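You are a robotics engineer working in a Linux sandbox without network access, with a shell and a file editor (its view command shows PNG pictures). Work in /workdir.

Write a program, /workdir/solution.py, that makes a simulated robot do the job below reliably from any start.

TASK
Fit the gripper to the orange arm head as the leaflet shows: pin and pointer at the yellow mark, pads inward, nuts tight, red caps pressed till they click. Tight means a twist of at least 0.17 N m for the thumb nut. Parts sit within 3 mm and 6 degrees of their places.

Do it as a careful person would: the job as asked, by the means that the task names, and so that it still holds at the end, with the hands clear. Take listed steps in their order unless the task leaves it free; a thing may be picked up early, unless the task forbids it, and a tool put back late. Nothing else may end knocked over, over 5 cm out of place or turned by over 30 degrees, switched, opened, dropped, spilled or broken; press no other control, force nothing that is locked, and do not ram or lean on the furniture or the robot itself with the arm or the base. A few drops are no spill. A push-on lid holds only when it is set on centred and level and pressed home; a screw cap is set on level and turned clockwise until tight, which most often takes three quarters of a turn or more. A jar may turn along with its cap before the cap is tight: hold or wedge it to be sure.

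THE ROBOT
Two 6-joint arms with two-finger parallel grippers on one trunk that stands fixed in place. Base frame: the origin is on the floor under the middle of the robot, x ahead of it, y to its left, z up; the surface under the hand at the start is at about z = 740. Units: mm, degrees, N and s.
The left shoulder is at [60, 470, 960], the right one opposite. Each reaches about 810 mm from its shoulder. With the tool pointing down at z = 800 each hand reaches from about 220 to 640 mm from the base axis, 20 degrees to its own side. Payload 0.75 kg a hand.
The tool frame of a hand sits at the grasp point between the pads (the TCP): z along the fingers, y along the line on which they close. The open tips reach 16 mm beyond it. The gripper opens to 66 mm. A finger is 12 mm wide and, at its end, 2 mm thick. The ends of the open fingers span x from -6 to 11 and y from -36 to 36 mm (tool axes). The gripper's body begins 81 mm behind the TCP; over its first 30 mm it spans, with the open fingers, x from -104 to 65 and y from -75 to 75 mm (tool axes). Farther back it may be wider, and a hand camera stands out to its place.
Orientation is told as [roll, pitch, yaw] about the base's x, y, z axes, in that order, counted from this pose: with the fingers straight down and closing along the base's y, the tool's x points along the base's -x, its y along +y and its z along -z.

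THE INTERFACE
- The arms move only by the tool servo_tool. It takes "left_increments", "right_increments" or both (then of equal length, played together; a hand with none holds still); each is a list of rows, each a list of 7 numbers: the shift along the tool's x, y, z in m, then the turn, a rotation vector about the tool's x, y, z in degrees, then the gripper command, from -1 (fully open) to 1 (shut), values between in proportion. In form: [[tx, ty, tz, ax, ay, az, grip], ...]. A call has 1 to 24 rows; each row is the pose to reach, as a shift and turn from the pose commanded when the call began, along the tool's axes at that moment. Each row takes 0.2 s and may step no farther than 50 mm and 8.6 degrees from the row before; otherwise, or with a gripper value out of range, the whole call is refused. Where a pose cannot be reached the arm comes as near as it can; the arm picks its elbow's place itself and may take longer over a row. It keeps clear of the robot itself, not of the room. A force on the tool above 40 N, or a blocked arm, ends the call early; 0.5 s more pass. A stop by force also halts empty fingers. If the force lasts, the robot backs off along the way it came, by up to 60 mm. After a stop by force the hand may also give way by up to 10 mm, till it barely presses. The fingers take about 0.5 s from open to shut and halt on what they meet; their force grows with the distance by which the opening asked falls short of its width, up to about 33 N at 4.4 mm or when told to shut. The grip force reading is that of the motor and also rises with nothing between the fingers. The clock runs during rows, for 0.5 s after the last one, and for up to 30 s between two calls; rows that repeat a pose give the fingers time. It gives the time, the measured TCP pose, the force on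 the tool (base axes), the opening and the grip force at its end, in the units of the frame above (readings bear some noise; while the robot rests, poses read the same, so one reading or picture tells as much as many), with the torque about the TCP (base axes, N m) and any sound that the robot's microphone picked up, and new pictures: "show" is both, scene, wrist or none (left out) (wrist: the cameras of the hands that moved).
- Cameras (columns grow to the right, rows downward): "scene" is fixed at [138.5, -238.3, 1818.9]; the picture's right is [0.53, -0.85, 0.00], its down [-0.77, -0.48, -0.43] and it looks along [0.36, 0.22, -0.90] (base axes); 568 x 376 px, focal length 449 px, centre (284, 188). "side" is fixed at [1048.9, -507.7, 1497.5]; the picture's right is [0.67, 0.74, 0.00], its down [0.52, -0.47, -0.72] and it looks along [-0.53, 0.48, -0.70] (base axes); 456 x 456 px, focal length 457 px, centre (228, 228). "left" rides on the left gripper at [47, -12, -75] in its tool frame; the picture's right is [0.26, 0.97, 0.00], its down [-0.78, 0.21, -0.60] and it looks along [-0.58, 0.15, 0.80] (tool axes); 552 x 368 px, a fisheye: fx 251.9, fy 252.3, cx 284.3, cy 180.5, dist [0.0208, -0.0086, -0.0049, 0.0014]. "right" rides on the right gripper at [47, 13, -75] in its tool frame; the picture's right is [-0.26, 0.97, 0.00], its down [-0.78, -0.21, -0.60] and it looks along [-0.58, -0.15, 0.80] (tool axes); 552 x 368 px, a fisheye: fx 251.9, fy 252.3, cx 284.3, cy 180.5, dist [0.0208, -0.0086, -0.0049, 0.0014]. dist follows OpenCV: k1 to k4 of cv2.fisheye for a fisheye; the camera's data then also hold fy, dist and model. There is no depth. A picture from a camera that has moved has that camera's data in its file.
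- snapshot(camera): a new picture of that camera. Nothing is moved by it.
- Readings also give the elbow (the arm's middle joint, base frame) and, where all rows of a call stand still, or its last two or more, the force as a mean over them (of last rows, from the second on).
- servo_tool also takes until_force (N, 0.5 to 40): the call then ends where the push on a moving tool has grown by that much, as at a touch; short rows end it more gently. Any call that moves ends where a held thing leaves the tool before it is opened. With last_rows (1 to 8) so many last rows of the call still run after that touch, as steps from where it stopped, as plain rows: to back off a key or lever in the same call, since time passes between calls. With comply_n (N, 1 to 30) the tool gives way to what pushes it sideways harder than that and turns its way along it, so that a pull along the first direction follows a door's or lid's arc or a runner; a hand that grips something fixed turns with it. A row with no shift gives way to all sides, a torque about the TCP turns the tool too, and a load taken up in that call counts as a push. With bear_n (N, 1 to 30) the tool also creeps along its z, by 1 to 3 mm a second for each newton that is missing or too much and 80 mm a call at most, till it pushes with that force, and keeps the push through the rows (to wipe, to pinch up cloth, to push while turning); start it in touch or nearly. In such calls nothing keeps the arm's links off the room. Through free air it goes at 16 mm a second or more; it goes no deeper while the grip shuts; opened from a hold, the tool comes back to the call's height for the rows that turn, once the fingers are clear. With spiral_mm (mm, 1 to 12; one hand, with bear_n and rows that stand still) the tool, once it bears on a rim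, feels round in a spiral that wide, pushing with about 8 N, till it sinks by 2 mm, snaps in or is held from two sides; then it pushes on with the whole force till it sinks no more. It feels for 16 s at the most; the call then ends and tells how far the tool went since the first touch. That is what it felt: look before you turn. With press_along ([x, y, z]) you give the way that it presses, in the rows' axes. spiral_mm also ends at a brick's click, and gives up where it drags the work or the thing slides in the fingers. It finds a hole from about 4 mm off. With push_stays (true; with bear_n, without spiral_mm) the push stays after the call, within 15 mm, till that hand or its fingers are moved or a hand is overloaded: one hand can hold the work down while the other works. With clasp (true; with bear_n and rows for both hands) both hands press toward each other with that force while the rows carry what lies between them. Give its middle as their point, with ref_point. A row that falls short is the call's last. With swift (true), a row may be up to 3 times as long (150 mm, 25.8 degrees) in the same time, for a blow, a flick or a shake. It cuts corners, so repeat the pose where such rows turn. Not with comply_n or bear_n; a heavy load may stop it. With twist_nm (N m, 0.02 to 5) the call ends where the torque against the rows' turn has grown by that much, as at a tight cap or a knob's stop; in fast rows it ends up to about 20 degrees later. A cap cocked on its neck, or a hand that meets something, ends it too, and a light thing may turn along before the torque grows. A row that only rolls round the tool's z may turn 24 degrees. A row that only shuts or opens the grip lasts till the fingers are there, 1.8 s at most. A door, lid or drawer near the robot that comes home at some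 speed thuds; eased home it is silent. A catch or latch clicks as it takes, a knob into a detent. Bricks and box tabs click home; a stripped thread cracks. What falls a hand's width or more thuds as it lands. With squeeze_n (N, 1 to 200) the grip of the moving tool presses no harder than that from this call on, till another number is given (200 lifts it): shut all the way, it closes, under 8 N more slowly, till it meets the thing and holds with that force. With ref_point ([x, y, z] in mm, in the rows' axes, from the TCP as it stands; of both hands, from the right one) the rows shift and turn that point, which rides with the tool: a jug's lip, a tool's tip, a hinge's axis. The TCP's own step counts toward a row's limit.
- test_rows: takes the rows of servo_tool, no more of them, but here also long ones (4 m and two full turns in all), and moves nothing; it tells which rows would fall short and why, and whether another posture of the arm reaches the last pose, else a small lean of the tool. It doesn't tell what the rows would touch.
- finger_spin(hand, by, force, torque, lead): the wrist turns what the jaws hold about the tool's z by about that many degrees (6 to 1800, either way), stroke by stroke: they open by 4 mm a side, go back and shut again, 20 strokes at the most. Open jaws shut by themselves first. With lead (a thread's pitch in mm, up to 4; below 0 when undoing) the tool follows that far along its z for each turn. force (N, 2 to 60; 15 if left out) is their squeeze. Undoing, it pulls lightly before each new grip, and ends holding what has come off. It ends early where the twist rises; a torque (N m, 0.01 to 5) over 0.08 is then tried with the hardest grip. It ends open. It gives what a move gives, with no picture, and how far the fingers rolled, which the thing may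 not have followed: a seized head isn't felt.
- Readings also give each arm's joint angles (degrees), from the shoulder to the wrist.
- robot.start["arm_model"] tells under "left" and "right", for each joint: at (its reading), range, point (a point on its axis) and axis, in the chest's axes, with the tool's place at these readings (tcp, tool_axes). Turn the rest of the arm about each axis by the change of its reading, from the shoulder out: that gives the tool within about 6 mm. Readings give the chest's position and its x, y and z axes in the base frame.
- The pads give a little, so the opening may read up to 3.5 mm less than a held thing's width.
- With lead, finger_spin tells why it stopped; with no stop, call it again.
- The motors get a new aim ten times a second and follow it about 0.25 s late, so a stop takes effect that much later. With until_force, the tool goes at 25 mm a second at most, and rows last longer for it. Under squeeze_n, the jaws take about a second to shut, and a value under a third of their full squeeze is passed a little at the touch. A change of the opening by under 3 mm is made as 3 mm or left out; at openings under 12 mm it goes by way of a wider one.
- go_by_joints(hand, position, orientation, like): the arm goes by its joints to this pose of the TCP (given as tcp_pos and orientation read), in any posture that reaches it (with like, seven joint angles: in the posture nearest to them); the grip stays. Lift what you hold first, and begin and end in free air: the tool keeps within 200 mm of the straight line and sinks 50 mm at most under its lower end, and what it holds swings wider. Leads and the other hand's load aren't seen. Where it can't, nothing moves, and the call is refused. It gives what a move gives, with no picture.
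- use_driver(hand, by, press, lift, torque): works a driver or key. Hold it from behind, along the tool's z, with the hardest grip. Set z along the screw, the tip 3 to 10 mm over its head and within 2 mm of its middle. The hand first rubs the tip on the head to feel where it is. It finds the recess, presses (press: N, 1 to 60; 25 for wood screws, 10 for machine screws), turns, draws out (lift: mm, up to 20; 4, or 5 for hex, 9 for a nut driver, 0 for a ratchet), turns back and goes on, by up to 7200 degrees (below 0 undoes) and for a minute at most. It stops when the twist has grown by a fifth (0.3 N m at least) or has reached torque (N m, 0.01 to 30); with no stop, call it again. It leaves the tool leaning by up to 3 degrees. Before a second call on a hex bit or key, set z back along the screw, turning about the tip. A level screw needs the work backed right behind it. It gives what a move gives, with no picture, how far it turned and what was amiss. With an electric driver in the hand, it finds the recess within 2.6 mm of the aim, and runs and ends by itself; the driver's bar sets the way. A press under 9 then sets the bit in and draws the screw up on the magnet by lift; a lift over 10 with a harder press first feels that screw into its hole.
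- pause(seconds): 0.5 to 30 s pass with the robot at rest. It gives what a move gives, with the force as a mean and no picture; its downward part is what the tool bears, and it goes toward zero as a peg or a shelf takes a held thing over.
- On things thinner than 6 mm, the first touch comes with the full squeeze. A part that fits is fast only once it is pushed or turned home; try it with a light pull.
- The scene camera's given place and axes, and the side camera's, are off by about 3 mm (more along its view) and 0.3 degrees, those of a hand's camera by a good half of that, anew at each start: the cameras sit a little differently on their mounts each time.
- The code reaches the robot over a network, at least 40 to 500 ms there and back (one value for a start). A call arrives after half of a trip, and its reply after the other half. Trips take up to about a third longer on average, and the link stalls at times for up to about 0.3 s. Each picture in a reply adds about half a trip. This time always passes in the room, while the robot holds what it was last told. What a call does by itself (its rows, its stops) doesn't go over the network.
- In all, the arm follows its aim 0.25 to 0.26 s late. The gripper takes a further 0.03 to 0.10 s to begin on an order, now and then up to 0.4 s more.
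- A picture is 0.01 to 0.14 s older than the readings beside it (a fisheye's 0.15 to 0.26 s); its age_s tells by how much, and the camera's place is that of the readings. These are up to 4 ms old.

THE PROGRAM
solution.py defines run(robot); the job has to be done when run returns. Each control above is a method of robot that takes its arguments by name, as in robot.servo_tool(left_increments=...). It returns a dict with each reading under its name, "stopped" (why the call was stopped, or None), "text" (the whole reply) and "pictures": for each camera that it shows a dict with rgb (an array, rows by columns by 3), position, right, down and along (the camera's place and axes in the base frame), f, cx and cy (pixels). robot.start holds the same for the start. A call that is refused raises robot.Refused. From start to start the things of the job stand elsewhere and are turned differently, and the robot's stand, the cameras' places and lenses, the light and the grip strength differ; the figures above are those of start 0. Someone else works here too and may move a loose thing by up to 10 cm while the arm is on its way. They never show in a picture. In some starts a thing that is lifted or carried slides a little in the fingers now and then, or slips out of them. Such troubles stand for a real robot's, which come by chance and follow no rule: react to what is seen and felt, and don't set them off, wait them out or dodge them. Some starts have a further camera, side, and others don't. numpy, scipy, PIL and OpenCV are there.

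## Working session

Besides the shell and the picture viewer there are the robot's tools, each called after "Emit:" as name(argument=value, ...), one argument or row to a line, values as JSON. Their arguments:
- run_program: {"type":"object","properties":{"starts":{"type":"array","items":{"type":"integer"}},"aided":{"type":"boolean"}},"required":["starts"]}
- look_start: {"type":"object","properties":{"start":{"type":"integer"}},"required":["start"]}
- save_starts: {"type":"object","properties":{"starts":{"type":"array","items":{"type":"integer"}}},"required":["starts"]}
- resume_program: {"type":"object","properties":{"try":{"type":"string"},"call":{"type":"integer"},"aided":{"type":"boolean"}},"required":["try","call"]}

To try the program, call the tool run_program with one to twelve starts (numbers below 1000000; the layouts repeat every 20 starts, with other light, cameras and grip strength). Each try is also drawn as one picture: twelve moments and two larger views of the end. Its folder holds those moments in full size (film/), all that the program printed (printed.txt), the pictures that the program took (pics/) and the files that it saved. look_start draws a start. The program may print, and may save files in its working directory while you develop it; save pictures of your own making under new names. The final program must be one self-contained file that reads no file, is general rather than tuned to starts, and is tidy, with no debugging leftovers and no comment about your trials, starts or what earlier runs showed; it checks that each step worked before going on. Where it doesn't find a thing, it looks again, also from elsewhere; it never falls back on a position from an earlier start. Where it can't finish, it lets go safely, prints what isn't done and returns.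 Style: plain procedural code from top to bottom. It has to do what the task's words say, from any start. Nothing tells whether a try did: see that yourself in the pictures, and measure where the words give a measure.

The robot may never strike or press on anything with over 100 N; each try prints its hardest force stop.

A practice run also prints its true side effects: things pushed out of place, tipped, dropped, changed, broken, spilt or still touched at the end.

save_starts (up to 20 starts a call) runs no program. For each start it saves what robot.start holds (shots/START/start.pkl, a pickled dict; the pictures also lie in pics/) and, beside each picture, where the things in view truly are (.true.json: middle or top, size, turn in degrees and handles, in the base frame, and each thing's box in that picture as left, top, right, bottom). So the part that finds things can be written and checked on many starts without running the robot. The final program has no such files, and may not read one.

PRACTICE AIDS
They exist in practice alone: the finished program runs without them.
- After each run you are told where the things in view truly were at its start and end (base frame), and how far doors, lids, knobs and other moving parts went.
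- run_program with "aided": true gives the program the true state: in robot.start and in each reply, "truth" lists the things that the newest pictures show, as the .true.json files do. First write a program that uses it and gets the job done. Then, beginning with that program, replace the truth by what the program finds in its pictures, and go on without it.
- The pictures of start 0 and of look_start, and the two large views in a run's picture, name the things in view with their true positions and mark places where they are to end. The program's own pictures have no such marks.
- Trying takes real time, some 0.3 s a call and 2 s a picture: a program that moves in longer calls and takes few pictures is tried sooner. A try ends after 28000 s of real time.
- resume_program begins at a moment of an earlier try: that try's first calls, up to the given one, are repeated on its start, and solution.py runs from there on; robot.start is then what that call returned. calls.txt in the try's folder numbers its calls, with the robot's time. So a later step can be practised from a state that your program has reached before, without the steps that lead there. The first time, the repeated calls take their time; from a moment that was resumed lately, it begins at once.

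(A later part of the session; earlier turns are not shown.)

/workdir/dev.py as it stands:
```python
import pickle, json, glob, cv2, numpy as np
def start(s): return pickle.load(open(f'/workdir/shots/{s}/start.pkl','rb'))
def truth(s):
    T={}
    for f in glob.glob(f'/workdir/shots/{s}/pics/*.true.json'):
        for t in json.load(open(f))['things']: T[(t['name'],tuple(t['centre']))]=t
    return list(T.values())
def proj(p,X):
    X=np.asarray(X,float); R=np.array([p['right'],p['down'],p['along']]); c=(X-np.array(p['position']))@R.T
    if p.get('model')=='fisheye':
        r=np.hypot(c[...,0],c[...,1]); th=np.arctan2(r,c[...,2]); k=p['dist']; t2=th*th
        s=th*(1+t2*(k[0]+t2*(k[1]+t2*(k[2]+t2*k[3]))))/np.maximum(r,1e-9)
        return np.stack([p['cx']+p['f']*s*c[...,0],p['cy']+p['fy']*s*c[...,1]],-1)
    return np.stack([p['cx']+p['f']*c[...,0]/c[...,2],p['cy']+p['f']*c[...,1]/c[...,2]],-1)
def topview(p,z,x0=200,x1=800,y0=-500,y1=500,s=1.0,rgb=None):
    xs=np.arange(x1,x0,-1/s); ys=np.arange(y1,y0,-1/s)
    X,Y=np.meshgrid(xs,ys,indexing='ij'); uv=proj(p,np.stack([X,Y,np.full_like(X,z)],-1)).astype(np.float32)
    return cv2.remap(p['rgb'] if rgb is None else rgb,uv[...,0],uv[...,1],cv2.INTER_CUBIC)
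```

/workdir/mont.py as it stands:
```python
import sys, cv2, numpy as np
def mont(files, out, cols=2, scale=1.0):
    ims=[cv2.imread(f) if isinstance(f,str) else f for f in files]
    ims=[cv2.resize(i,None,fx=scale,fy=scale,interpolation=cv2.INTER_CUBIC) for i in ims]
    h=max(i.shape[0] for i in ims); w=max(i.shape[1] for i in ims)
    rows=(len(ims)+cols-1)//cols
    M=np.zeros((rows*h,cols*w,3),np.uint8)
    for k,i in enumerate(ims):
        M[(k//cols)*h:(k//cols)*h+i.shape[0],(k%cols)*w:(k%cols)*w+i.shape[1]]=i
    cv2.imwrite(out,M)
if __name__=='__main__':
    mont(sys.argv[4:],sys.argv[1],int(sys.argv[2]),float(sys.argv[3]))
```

Emit:
run_program(
  starts=[5],
  aided=true,
)

```text
start 5: the program ran to its end; ended at 350 s after 281 calls; force stops 2, the hardest at 48 N; side effects: none; picture: runs/004_start5/film.png
truly, at the start (base frame, mm): centring ring middle [315.0, 367.0, 752.0], turned 114.0 degrees; index pin middle [257.0, 107.0, 752.0], turned 90.0 degrees; adaptor plate middle [485.0, 360.0, 746.0], turned -78.0 degrees; gripper body middle [696.0, 226.0, 774.0], turned 107.0 degrees; thick washer middle [295.0, -47.0, 744.0], turned -173.0 degrees; gripper finger middle [413.0, -146.0, 767.0], turned -11.0 degrees; thick washer middle [342.0, -161.0, 744.0], turned -170.0 degrees; gripper finger middle [281.0, -107.0, 767.0], turned 148.0 degrees; thumb nut middle [292.0, 52.0, 752.0], turned 19.0 degrees; lock cap middle [493.0, -87.0, 748.0], turned -23.0 degrees; thumb nut middle [383.0, -234.0, 752.0], turned -101.0 degrees; lock cap middle [482.0, -149.0, 748.0], turned 173.0 degrees; leaflet middle [722.0, -199.0, 873.0], turned -104.0 degrees
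truly, at the end (base frame, mm): centring ring middle [315.0, 367.0, 752.0], turned 114.0 degrees; index pin middle [257.0, 107.0, 752.0], turned 90.0 degrees; adaptor plate middle [485.0, 360.0, 746.0], turned -78.0 degrees; gripper body middle [729.0, 169.0, 774.0], turned 108.0 degrees; thick washer middle [295.0, -47.0, 744.0], turned -173.0 degrees; gripper finger middle [413.0, -146.0, 767.0], turned -11.0 degrees; thick washer middle [342.0, -161.0, 744.0], turned -170.0 degrees; gripper finger middle [281.0, -107.0, 767.0], turned 148.0 degrees; thumb nut middle [292.0, 52.0, 752.0], turned 19.0 degrees; lock cap middle [493.0, -87.0, 748.0], turned -23.0 degrees; thumb nut middle [383.0, -234.0, 752.0], turned -101.0 degrees; lock cap middle [482.0, -149.0, 748.0], turned 173.0 degrees; leaflet middle [722.0, -199.0, 873.0], turned -104.0 degrees
6.7, 0.2, 32.5, 21.6]
l left t 241.7 cmd [315. 367. 775.] err [ 0.2  1.6 -2. ] rot [0.1 0.5 0.1] F [-0.1, 0.5, 1.9] T [0.01, 0.06, -0.06] w 66.0 0.0 q [33.0, 12.5, 0.0, 155.2, -128.5, 20.2, 159.9]
l left t 247.3 cmd [257. 107. 790.] err [ 0.8  3.2 -2.6] rot [0.7 0.3 0.7] F [0.6, -0.2, 1.8] T [0.06, 0.01, 0.04] w 66.0 0.0 q [61.2, 28.7, 0.0, 105.0, -0.1, 47.1, 11.9]
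l left t 251.9 cmd [257. 107. 770.] err [2.2 2.7 6.1] rot [ 0.4 -0.   0.5] F [1.4, 2.2, 5.3] T [-0.08, 0.28, -0.14] w 66.0 0.1 q [64.1, 23.1, 0.0, 125.0, -38.1, 10.1, 50.9]
STOP stopped in row 8 (left hand): the force on the tool passed its limit at 46 N (the readings are from after the stop); the commanded pose is now the measured one
STOP stopped in row 3 (left hand): the force on the tool passed its limit at 48 N (the readings are from after the stop); the commanded pose is now the measured one
body left t 257.0 cmd [458.7 160.4 898. ] err [0. 0. 0.] rot [0. 0. 0.] F [-0.5, 2.3, 6.3] T [0.0, 0.34, -0.25] w 66.0 0.1 q [37.9, 21.0, 0.0, 95.8, -0.4, 41.5, -1.1]
body left t 262.2 cmd [696. 226. 850.] err [ -1.3  -2.9 -12.8] rot [-0.3  0.6 -0.3] F [10.7, -5.8, -1.7] T [0.03, 0.05, 0.0] w 66.0 0.1 q [27.9, 65.3, 0.0, 30.2, -26.8, 61.4, 52.9]
body left t 266.7 cmd [680. 226. 830.] err [ 2.  -3.2  6.3] rot [-0.9 -0.8 -0. ] F [1.5, 0.1, 2.8] T [0.03, 0.06, 0.0] w 66.0 0.0 q [21.9, 48.9, 0.0, 65.7, -2.1, 24.2, 3.7]
body left t 271.0 cmd [680. 240. 830.] err [ 2.7 -3.2  6.8] rot [-1.  -0.8  0.3] F [0.9, -0.7, 2.6] T [0.04, 0.09, -0.02] w 66.0 0.0 q [13.8, 52.4, 0.0, 59.0, 37.3, 39.5, -58.9]
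skip body [660. 240. 880.] -20 15
body left t 275.1 cmd [670. 260. 830.] err [ 2.1 -3.3  5.6] rot [-1.2 -0.7  0.3] F [-0.2, 0.1, 1.3] T [0.05, 0.07, 0.03] w 66.0 0.0 q [8.7, 59.4, 0.0, 45.1, 42.1, 61.8, -80.3]
body left t 280.9 cmd [650. 226. 790.] err [3.7 0.2 4.4] rot [-1.  -0.5  0.6] F [-1.0, 0.2, 1.1] T [0.03, 0.08, 0.03] w 66.0 0.2 q [29.7, 55.8, 0.0, 58.1, -35.2, 45.6, 68.1]
pause left t 346.3 cmd [451.2 117.  938. ] err [-3.6  0.3 -6.8] rot [ 0.3 -0.1  0. ] F [-2.0, 2.1, -1.5] T [0.06, 0.05, -0.07] w 66.0 0.0 q [42.6, 21.0, 0.0, 89.3, -1.1, 46.2, -2.8]
pause left t 348.1 cmd [451.2 117.  938. ] err [-3.3  0.2 -6.4] rot [ 0.2 -0.2  0. ] F [-1.3, 1.2, -1.5] T [0.03, 0.07, -0.05] w 66.0 0.0 q [42.6, 21.0, 0.0, 89.2, -1.1, 46.2, -2.8]
pause left t 349.8 cmd [451.2 117.  938. ] err [-2.9 -0.  -6. ] rot [ 0.2 -0.2  0. ] F [-0.9, 0.9, -1.2] T [0.07, 0.05, -0.01] w 66.0 0.0 q [42.6, 21.0, 0.0, 89.2, -1.1, 46.2, -2.8]
```

```bash
cd /workdir; cut -c1-200 runs/004_start5/printed.txt | head -50; python3 -c "
import pickle,cv2
from mont import mont
L=pickle.load(open('runs/004_start5/log.pkl','rb'))
print([(i,l['tag']) for i,l in enumerate(L)])
def cr(i,x0=130,x1=440,y0=0,y1=260):
    im=L[i]['pic']['rgb'][y0:y1,x0:x1][::-1,::-1,::-1].copy(); cv2.putText(im,str(i),(3,15),0,0.5,(255,255,255),1); return im
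mont([cr(i) for i,l in enumerate(L) if l['tag']=='finger'],'view/a.png',3,2)
mont([cr(i,200,380,60,220) for i,l in enumerate(L) if l['tag'] in('nut','cap','washer')],'view/b.png',4,2.6)
"
```

```text
 left t 1.2 cmd [ 340.  300. 1000.] err [-0.3 -1.6 -7. ] rot [0.7 1.3 0.1] F [3.6, -2.5, 0.3] T [-0.02, 0.05, 0.07] w 66.0 0.0 q [31.5, -3.3, 0.0, 106.9, 0.2, 78.0, 31.4]
 right t 2.8 cmd [ 340. -300. 1000.] err [-0.8  1.9 -7.1] rot [-0.7  1.1  0.1] F [3.5, 3.0, 1.4] T [-0.03, 0.08, -0.08] w 66.0 0.1 q [31.6, -3.5, 0.0, 107.1, 0.0, 77.8, 31.4]
finger right t 6.7 cmd [ 413. -146.  830.] err [-0.2 -3.  -3.5] rot [-0.4  0.5  0.3] F [1.0, 0.1, 1.2] T [-0.03, 0.07, 0.04] w 66.0 0.1 q [42.3, 34.3, 0.0, 85.2, 0.1, 61.2, 41.9]
finger right t 11.3 cmd [ 413. -146.  830.] err [-0.8 -2.3 -4.1] rot [-0.5  0.5 -0.3] F [0.4, -0.1, 1.6] T [-0.05, 0.03, -0.02] w 66.0 0.1 q [42.4, 34.4, 0.0, 85.2, 0.0, 61.1, -17.3]
finger right t 16.0 cmd [ 413. -146.  830.] err [ 0.2 -2.1 -3.4] rot [-0.6  0.4 -0.6] F [0.8, -0.4, 1.1] T [-0.04, 0.04, -0.03] w 66.0 0.0 q [42.4, 34.5, 0.0, 84.9, -0.2, 61.3, -76.9]
finger right t 20.5 cmd [ 413. -146.  830.] err [-1.2 -2.5 -3.9] rot [-0.4  0.3 -0.3] F [1.9, 1.7, 1.4] T [-0.02, 0.1, -0.03] w 66.0 0.1 q [42.4, 34.2, 0.0, 85.6, -0.1, 60.7, -127.3]
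finger right t 37.3 cmd [ 413. -146.  830.] err [-1.3 -1.7 -4. ] rot [-0.5  0.4 -0. ] F [1.0, -0.6, 1.7] T [-0.06, 0.07, 0.1] w 66.0 0.0 q [42.5, 34.4, 0.0, 85.3, 0.0, 60.9, 102.4]
finger right t 41.7 cmd [ 413. -146.  830.] err [-1.4 -1.4 -3.6] rot [-0.3  0.4  0.4] F [-0.2, 0.6, 1.2] T [-0.04, -0.02, 0.07] w 66.0 0.1 q [42.5, 34.2, 0.0, 85.4, 0.1, 60.7, 152.0]
finger right t 47.7 cmd [ 413. -146.  830.] err [-0.2 -2.5 -3.7] rot [-0.5  0.4 -0.3] F [1.3, 1.2, 1.1] T [-0.06, 0.01, 0.01] w 66.0 0.1 q [51.8, 26.9, 0.0, 105.1, -41.4, 36.7, 83.3]
finger right t 59.9 cmd [ 413. -146.  830.] err [-2.2  0.3 -3.1] rot [-0.3  0.4  0.3] F [0.9, 1.1, 2.7] T [0.0, 0.07, 0.01] w 66.0 0.0 q [34.1, 25.8, 0.0, 106.9, 41.3, 33.1, -78.5]
nut right t 64.7 cmd [ 383. -234.  790.] err [-1.6 -0.4 -1.9] rot [-0.3  0.4  0.3] F [0.4, 1.0, 1.6] T [0.01, 0.04, 0.01] w 66.0 0.0 q [36.2, 26.9, 0.0, 108.3, 0.0, 45.4, 5.9]
nut right t 68.3 cmd [ 383. -234.  770.] err [-1.4  0.2 -2.6] rot [-0.3  0.4  0.2] F [2.0, 0.7, 2.2] T [-0.02, 0.06, 0.07] w 66.0 0.0 q [36.3, 29.8, 0.0, 108.4, 0.0, 42.4, 6.0]
nut right t 73.1 cmd [ 383. -234.  770.] err [-0.7 -0.9 -1.9] rot [-0.1  0.4 -0.2] F [1.8, -0.1, 0.7] T [-0.02, 0.06, -0.02] w 66.0 0.0 q [38.1, 23.0, 0.0, 131.5, -134.5, 5.5, 141.8]
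nut right t 78.8 cmd [ 383. -234.  765.] err [-3.9 -6.6 -4.4] rot [-0.8  0.9 -0.1] F [-1.5, -2.6, 2.3] T [-0.09, 0.04, -0.05] w 66.0 0.1 q [52.4, 32.2, 0.0, 116.7, -56.4, 42.8, 128.8]
cap right t 83.7 cmd [ 482. -149.  790.] err [-2.1  1.1 -4.9] rot [-0.3  0.2 -0.1] F [1.1, 1.6, 1.3] T [-0.03, 0.06, -0.02] w 66.0 0.0 q [37.5, 47.7, 0.0, 68.7, -0.1, 64.2, 27.6]
cap right t 87.4 cmd [ 482. -149.  770.] err [-2.8  1.1 -4.9] rot [-0.4  0.5 -0.1] F [1.5, 1.5, 1.0] T [-0.06, 0.06, -0.06] w 66.0 0.0 q [37.5, 49.8, 0.0, 68.7, 0.0, 62.3, 27.6]
cap right t 91.7 cmd [ 482. -149.  770.] err [-1.3 -2.4 -4.9] rot [-0.5  0.6 -0.1] F [0.8, 0.0, 2.6] T [-0.07, 0.08, 0.0] w 66.0 0.1 q [43.0, 39.1, 0.0, 97.0, -40.9, 24.5, 67.7]
washer right t 96.2 cmd [ 342. -161.  790.] err [-0.2 -1.3 -2.2] rot [-0.3  0.4 -0.3] F [0.7, -0.2, 1.6] T [-0.02, 0.05, -0.03] w 66.0 0.0 q [47.5, 29.5, 0.0, 103.4, 0.1, 47.6, 17.6]
washer right t 99.8 cmd [ 342. -161.  770.] err [-0.1 -1.  -3.3] rot [-0.3  0.4 -0.2] F [0.7, 1.2, 1.6] T [-0.06, 0.02, -0.02] w 66.0 0.0 q [47.5, 32.3, 0.0, 103.6, 0.1, 44.7, 17.6]
washer right t 104.0 cmd [ 342. -161.  775.] err [ 1.  -2.3 -2.3] rot [-0.3  0.  -0. ] F [0.0, 0.9, 1.1] T [-0.04, -0.06, -0.02] w 66.0 0.1 q [52.7, 24.5, 0.0, 126.4, -83.2, 11.4, 102.9]
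head right t 110.0 cmd [450.  10. 920.] err [ -5.    0.4 -13.4] rot [-1.3  1.   0.1] F [3.5, 4.8, 0.7] T [-0.06, 0.0, -0.04] w 66.0 0.0 q [51.8, 50.8, 0.0, 39.8, -1.8, 76.3, 7.0]
head right t 113.7 cmd [450.  10. 905.] err [ 0.5 -3.2 -9.8] rot [-1.2  0.8 -0.1] F [1.6, 2.3, 1.8] T [-0.09, 0.07, 0.04] w 66.0 0.1 q [52.0, 36.3, 0.0, 74.2, -7.0, 36.3, 11.4]
head right t 117.9 cmd [430.  40. 915.] err [-3.6  0.4 -6.5] rot [-0.8  0.5  0.4] F [1.1, 0.5, 1.4] T [-0.08, 0.04, 0.02] w 66.0 0.2 q [47.2, 43.4, 0.0, 58.9, 28.4, 55.2, -54.9]
head right t 123.3 cmd [450.  10. 910.] err [ 1.6 -2.4 -7.4] rot [-0.5  0.8 -0.4] F [1.4, 1.4, 2.4] T [-0.08, 0.08, 0.03] w 66.0 0.1 q [58.5, 48.8, 0.0, 48.1, -26.7, 69.6, 65.1]
head left t 130.3 cmd [450.  75. 960.] err [ -0.7   2.3 -22.3] rot [ 1.8  1.8 -0.2] F [8.8, -7.6, 1.0] T [0.06, 0.05, -0.05] w 66.0 0.1 q [45.2, 48.0, 0.0, 38.1, 0.0, 96.6, 45.0]
head left t 134.5 cmd [450.  75. 930.] err [ -1.    2.  -22.9] rot [1.5 1.6 0.5] F [8.1, -8.9, 0.0] T [0.01, 0.04, 0.02] w 66.0 0.1 q [45.3, 47.4, 0.0, 45.0, 0.0, 89.9, 0.7]
head left t 138.8 cmd [450.  75. 920.] err [ -2.9   0.5 -16.6] rot [1.5 1.3 0.3] F [4.0, -4.9, 0.3] T [0.04, -0.01, 0.06] w 66.0 0.0 q [43.0, 40.2, 0.0, 59.3, 7.2, 75.7, -48.1]
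head left t 143.1 cmd [450.  75. 920.] err [ 1.2  3.2 -8.9] rot [0.7 0.9 0.7] F [2.9, -2.5, 1.1] T [0.01, 0.12, 0.05] w 66.0 0.0 q [45.0, 46.3, 0.0, 46.3, 0.1, 88.6, -89.3]
head left t 157.4 cmd [450.  75. 920.] err [ -0.3   2.8 -14.5] rot [1.1 1.2 0.1] F [5.8, -4.6, 1.1] T [0.03, 0.05, -0.1] w 66.0 0.0 q [45.1, 46.6, 0.0, 46.8, 0.1, 88.2, 90.2]
head left t 162.9 cmd [450.  75. 905.] err [-3.7 -0.6 -5.5] rot [ 0.6  0.6 -0.2] F [0.3, -1.6, 2.5] T [0.04, 0.08, 0.03] w 66.0 0.1 q [45.8, 24.3, 0.0, 94.4, -0.8, 27.2, 1.3]
head left t 167.1 cmd [450.  75. 905.] err [ 0.4  2.8 -5.6] rot [0.6 0.6 0.1] F [0.0, -0.1, 1.6] T [0.09, 0.03, 0.05] w 66.0 0.2 q [56.2, 30.9, 0.0, 85.4, -44.5, 49.3, 81.7]
head left t 170.6 cmd [450. 135. 905.] err [-1.8  0.7 -4.1] rot [ 0.5  0.6 -0.2] F [0.3, -0.6, 1.0] T [0.06, 0.04, -0.02] w 66.0 0.0 q [52.1, 22.6, 0.0, 99.3, -48.1, 42.6, 83.7]
head left t 183.1 cmd [450. 135. 905.] err [-2.8 -1.3 -5.3] rot [ 0.7  0.7 -0.5] F [0.7, -1.3, 1.2] T [0.05, 0.04, 0.0] w 66.0 0.1 q [29.8, 25.8, 0.0, 92.0, 39.2, 51.6, -82.5]
head left t 195.0 cmd [400.  75. 905.] err [ 0.7  3.3 -5.5] rot [0.5 0.6 0.1] F [0.4, 0.2, 2.2] T [0.02, 0.08, -0.01] w 66.0 0.2 q [58.4, 27.2, 0.0, 87.7, -31.6, 53.7, 74.8]
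l left t 200.0 cmd [485. 360. 800.] err [-2.3  1.  -2.5] rot [0.1 0.5 0.3] F [0.7, -0.1, 1.6] T [0.03, 0.04, -0.01] w 66.0 0.1 q [14.4, 31.0, 0.0, 98.1, 0.1, 51.4, 14.6]
l left t 205.8 cmd [485. 360. 790.] err [-1.4  1.1 -3.7] rot [0.2 0.5 0.5] F [1.2, 0.3, 2.4] T [0.02, 0.06, 0.04] w 66.0 0.0 q [14.5, 32.4, 0.0, 98.2, -0.1, 49.9, -63.0]
l left t 220.9 cmd [485. 360. 790.] err [-1.7  0.2 -2.2] rot [ 0.1  0.4 -0.4] F [1.1, 0.6, 2.0] T [0.01, 0.08, -0.03] w 66.0 0.0 q [14.5, 32.2, 0.0, 98.2, 0.1, 50.0, 116.0]
l left t 227.6 cmd [485. 360. 785.] err [-2.2 -1.  -2.6] rot [ 0.3  0.3 -0.3] F [0.7, -0.1, 1.0] T [0.06, 0.01, 0.01] w 66.0 0.0 q [19.0, 24.7, 0.0, 122.4, -63.9, 10.5, 79.8]
l left t 232.2 cmd [440. 360. 840.] err [-1.3 -1.8 -2.4] rot [ 0.   0.2 -0.2] F [1.2, 0.3, 1.9] T [0.06, -0.03, 0.0] w 66.0 0.2 q [16.4, 20.1, 0.0, 107.8, 0.1, 52.4, 16.1]
l left t 236.8 cmd [315. 367. 790.] err [ 0.1  0.8 -0.8] rot [-0.   0.3  0. ] F [0.8, 0.9, 1.4] T [0.01, 0.06, -0.07] w 66.0 0.0 q [21.8, 11.1, 0.0, 136.7, 0.2, 32.5, 21.6]
l left t 241.7 cmd [315. 367. 775.] err [ 0.2  1.6 -2. ] rot [0.1 0.5 0.1] F [-0.1, 0.5, 1.9] T [0.01, 0.06, -0.06] w 66.0 0.0 q [33.0, 12.5, 0.0, 155.2, -128.5, 20.2, 159.9]
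l left t 247.3 cmd [257. 107. 790.] err [ 0.8  3.2 -2.6] rot [0.7 0.3 0.7] F [0.6, -0.2, 1.8] T [0.06, 0.01, 0.04] w 66.0 0.0 q [61.2, 28.7, 0.0, 105.0, -0.1, 47.1, 11.9]
l left t 251.9 cmd [257. 107. 770.] err [2.2 2.7 6.1] rot [ 0.4 -0.   0.5] F [1.4, 2.2, 5.3] T [-0.08, 0.28, -0.14] w 66.0 0.1 q [64.1, 23.1, 0.0, 125.0, -38.1, 10.1, 50.9]
STOP stopped in row 8 (left hand): the force on the tool passed its limit at 46 N (the readings are from after the stop); the commanded pose is now the measured one
STOP stopped in row 3 (left hand): the force on the tool passed its limit at 48 N (the readings are from after the stop); the commanded pose is now the measured one
body left t 257.0 cmd [458.7 160.4 898. ] err [0. 0. 0.] rot [0. 0. 0.] F [-0.5, 2.3, 6.3] T [0.0, 0.34, -0.25] w 66.0 0.1 q [37.9, 21.0, 0.0, 95.8, -0.4, 41.5, -1.1]
body left t 262.2 cmd [696. 226. 850.] err [ -1.3  -2.9 -12.8] rot [-0.3  0.6 -0.3] F [10.7, -5.8, -1.7] T [0.03, 0.05, 0.0] w 66.0 0.1 q [27.9, 65.3, 0.0, 30.2, -26.8, 61.4, 52.9]
body left t 266.7 cmd [680. 226. 830.] err [ 2.  -3.2  6.3] rot [-0.9 -0.8 -0. ] F [1.5, 0.1, 2.8] T [0.03, 0.06, 0.0] w 66.0 0.0 q [21.9, 48.9, 0.0, 65.7, -2.1, 24.2, 3.7]
body left t 271.0 cmd [680. 240. 830.] err [ 2.7 -3.2  6.8] rot [-1.  -0.8  0.3] F [0.9, -0.7, 2.6] T [0.04, 0.09, -0.02] w 66.0 0.0 q [13.8, 52.4, 0.0, 59.0, 37.3, 39.5, -58.9]
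skip body [660. 240. 880.] -20 15
[(0, 'finger'), (1, 'finger'), (2, 'finger'), (3, 'finger'), (4, 'finger'), (5, 'finger'), (6, 'finger'), (7, 'finger'), (8, 'nut'), (9, 'nut'), (10, 'nut'), (11, 'nut'), (12, 'cap'), (13, 'cap'), (14, 'cap'), (15, 'washer'), (16, 'washer'), (17, 'washer'), (18, 'head'), (19, 'head'), (20, 'head'), (21, 'head'), (22, 'head'), (23, 'head'), (24, 'head'), (25, 'head'), (26, 'head'), (27, 'head'), (28, 'head'), (29, 'head'), (30, 'head'), (31, 'head'), (32, 'l'), (33, 'l'), (34, 'l'), (35, 'l'), (36, 'l'), (37, 'l'), (38, 'l'), (39, 'l'), (40, 'l'), (41, 'body'), (42, 'body'), (43, 'body'), (44, 'body'), (45, 'body'), (46, 'body'), (47, 'rand'), (48, 'rand'), (49, 'rand'), (50, 'rand'), (51, 'rand'), (52, 'rand'), (53, 'rand'), (54, 'rand'), (55, 'rand'), (56, 'rand'), (57, 'rand'), (58, 'rand'), (59, 'rand'), (60, 'rand'), (61, 'rand')]
```

View /workdir/view/a.png

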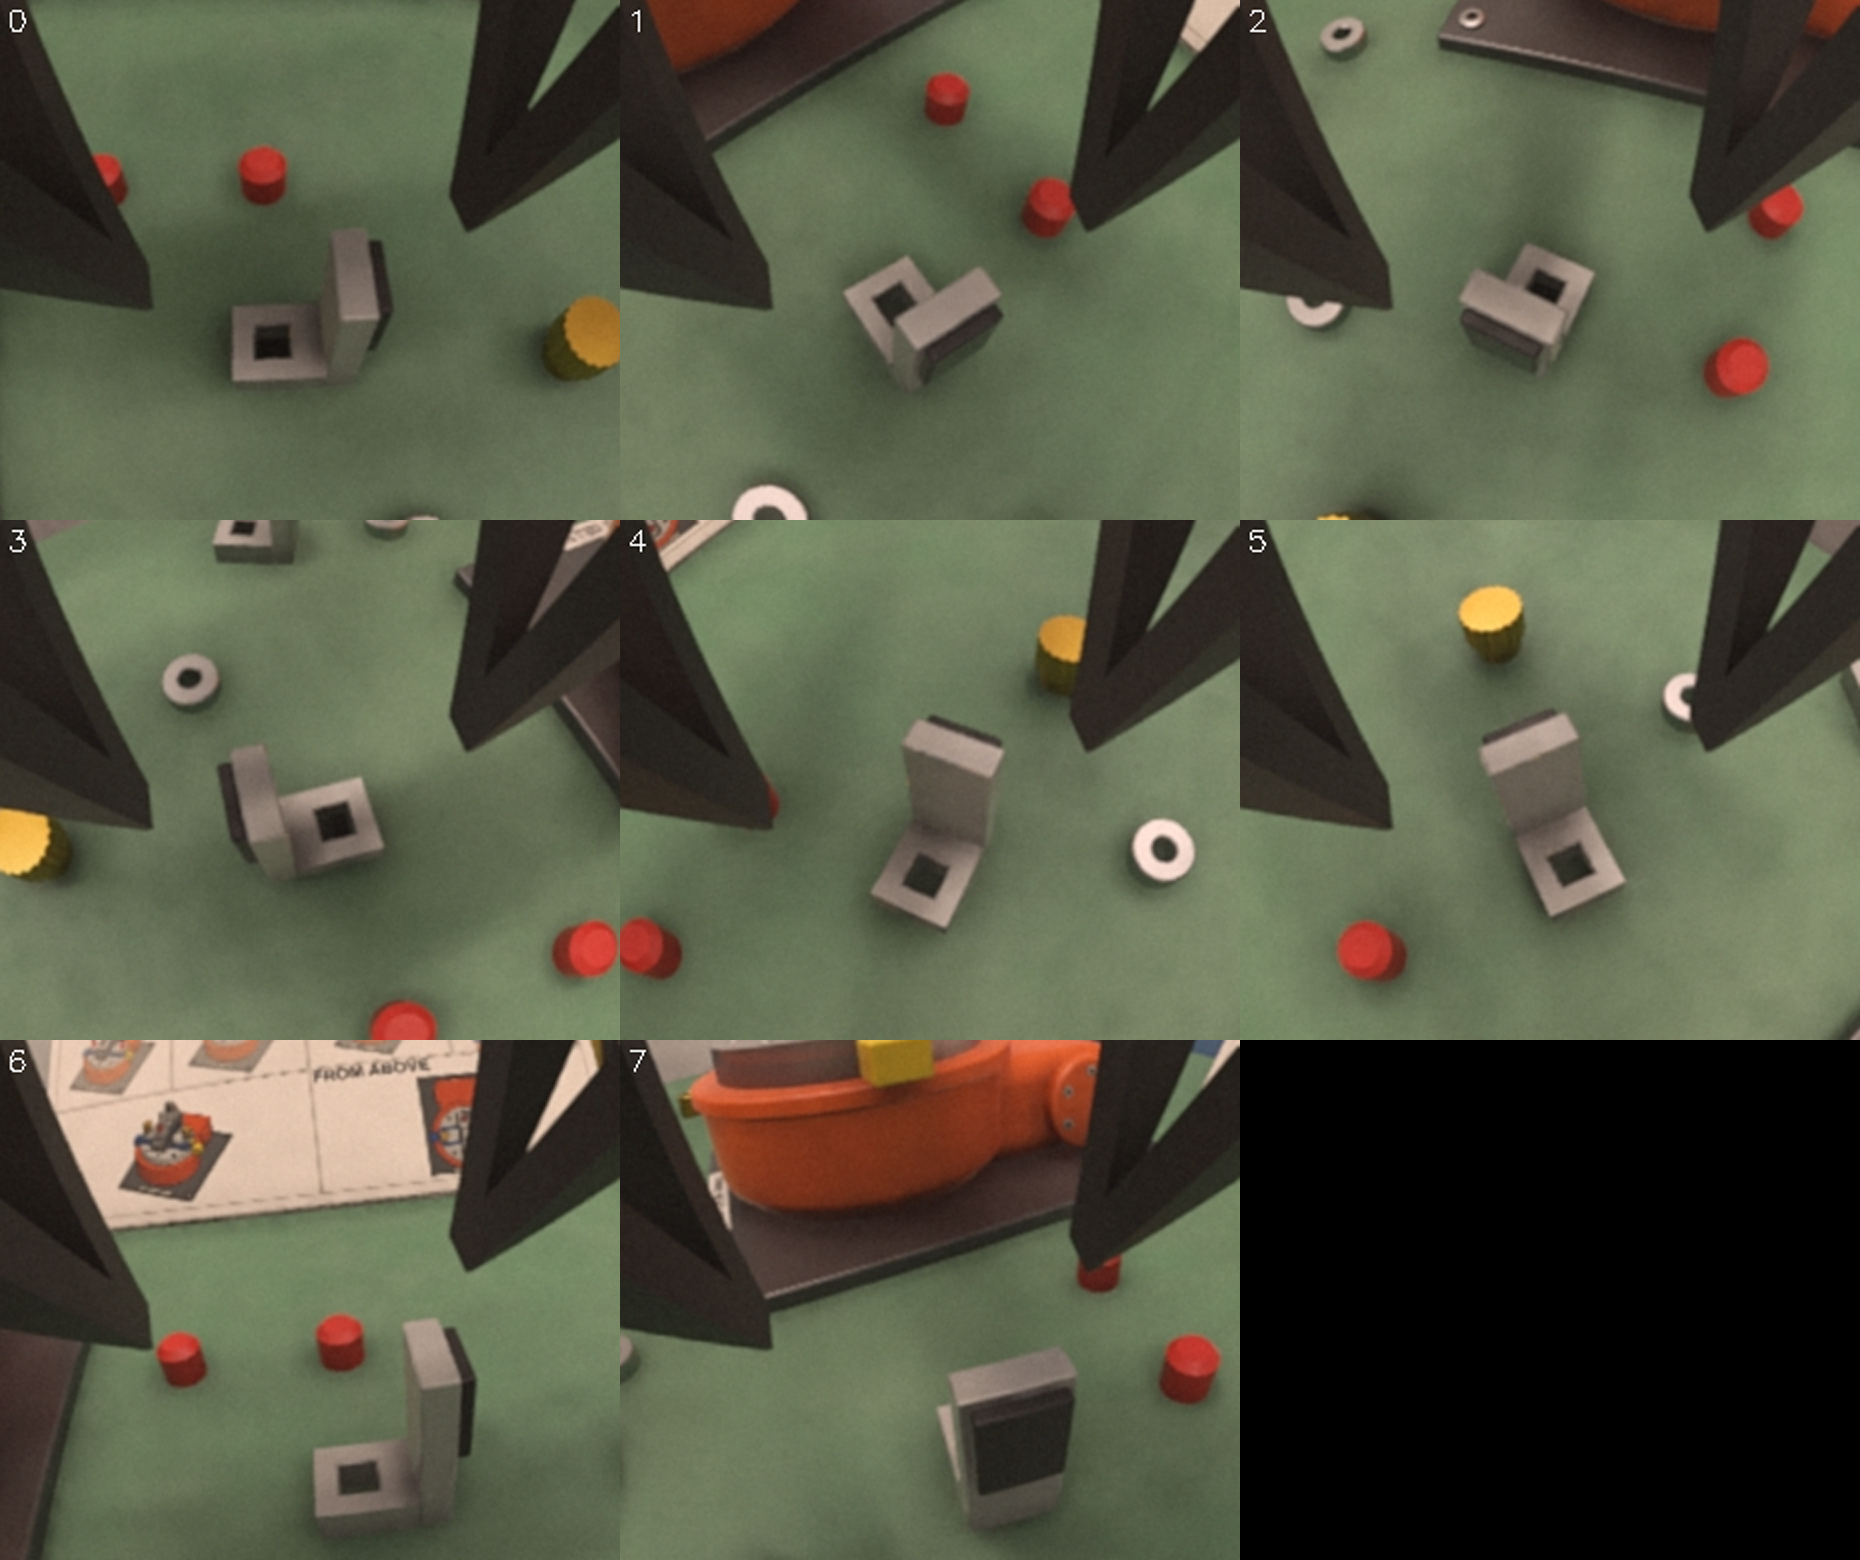

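View /workdir/view/b.png

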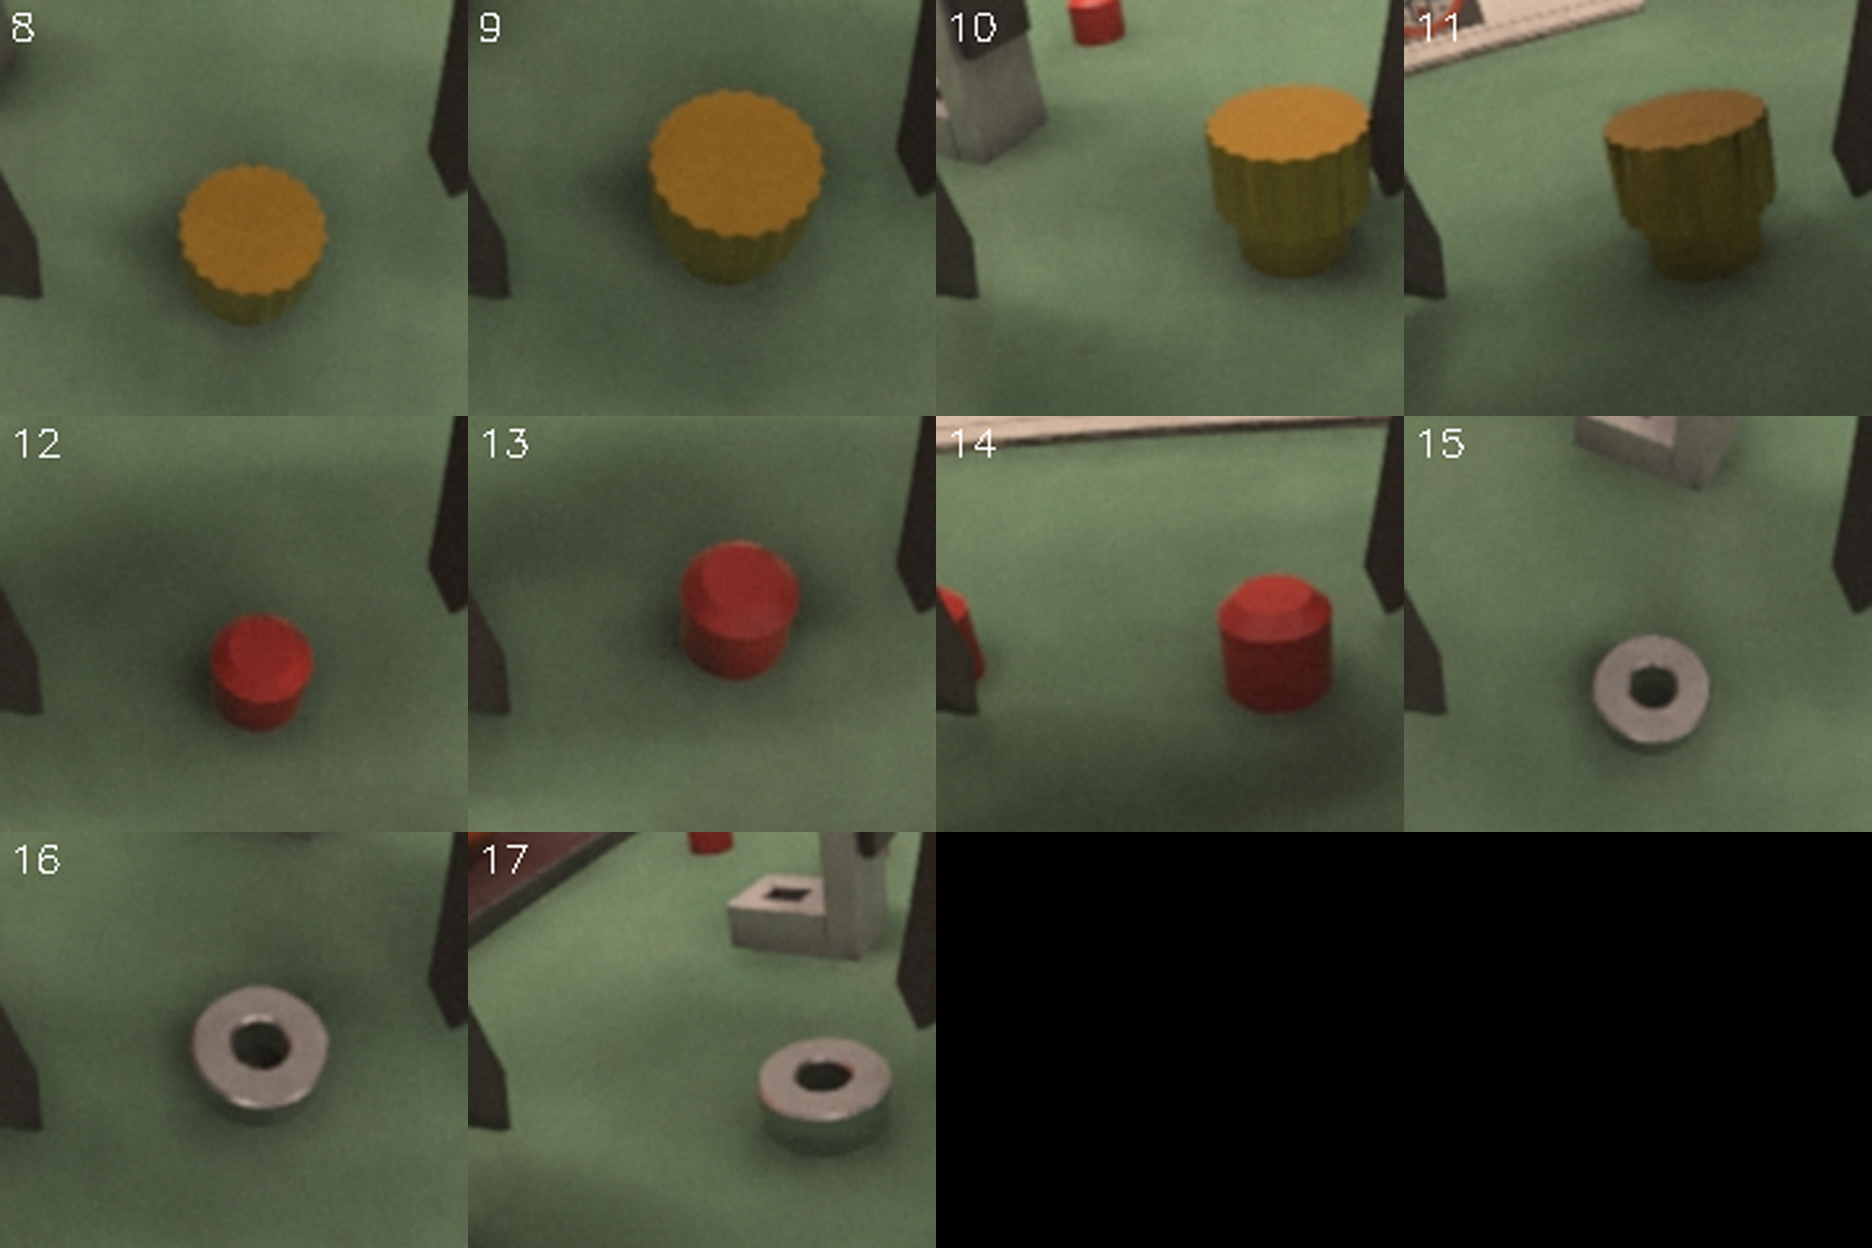

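```bash
cd /workdir; cat >> dev.py <<'E'
from mont import mont
def crop(L,i,x0=130,x1=440,y0=0,y1=260):
    im=L[i]['pic']['rgb'][y0:y1,x0:x1][::-1,::-1,::-1].copy(); cv2.putText(im,str(i),(3,15),0,0.5,(255,0,255),1); return im
def log(run): return pickle.load(open(glob.glob(f'/workdir/runs/{run:03d}_*/log.pkl')[0],'rb'))
E
python3 -c "
from dev import *
L=log(4)
mont([crop(L,i,60,500,0,260) for i in (19,21,27,28,29,30)],'view/a.png',2,2.1)
mont([crop(L,i,100,470,0,260) for i in (32,33,34,35,37,38,39,40)]+[crop(L,i,100,470,0,260) for i in (42,43,44,46)],'view/b.png',3,1.7)
"
```

```text
(no output)
```

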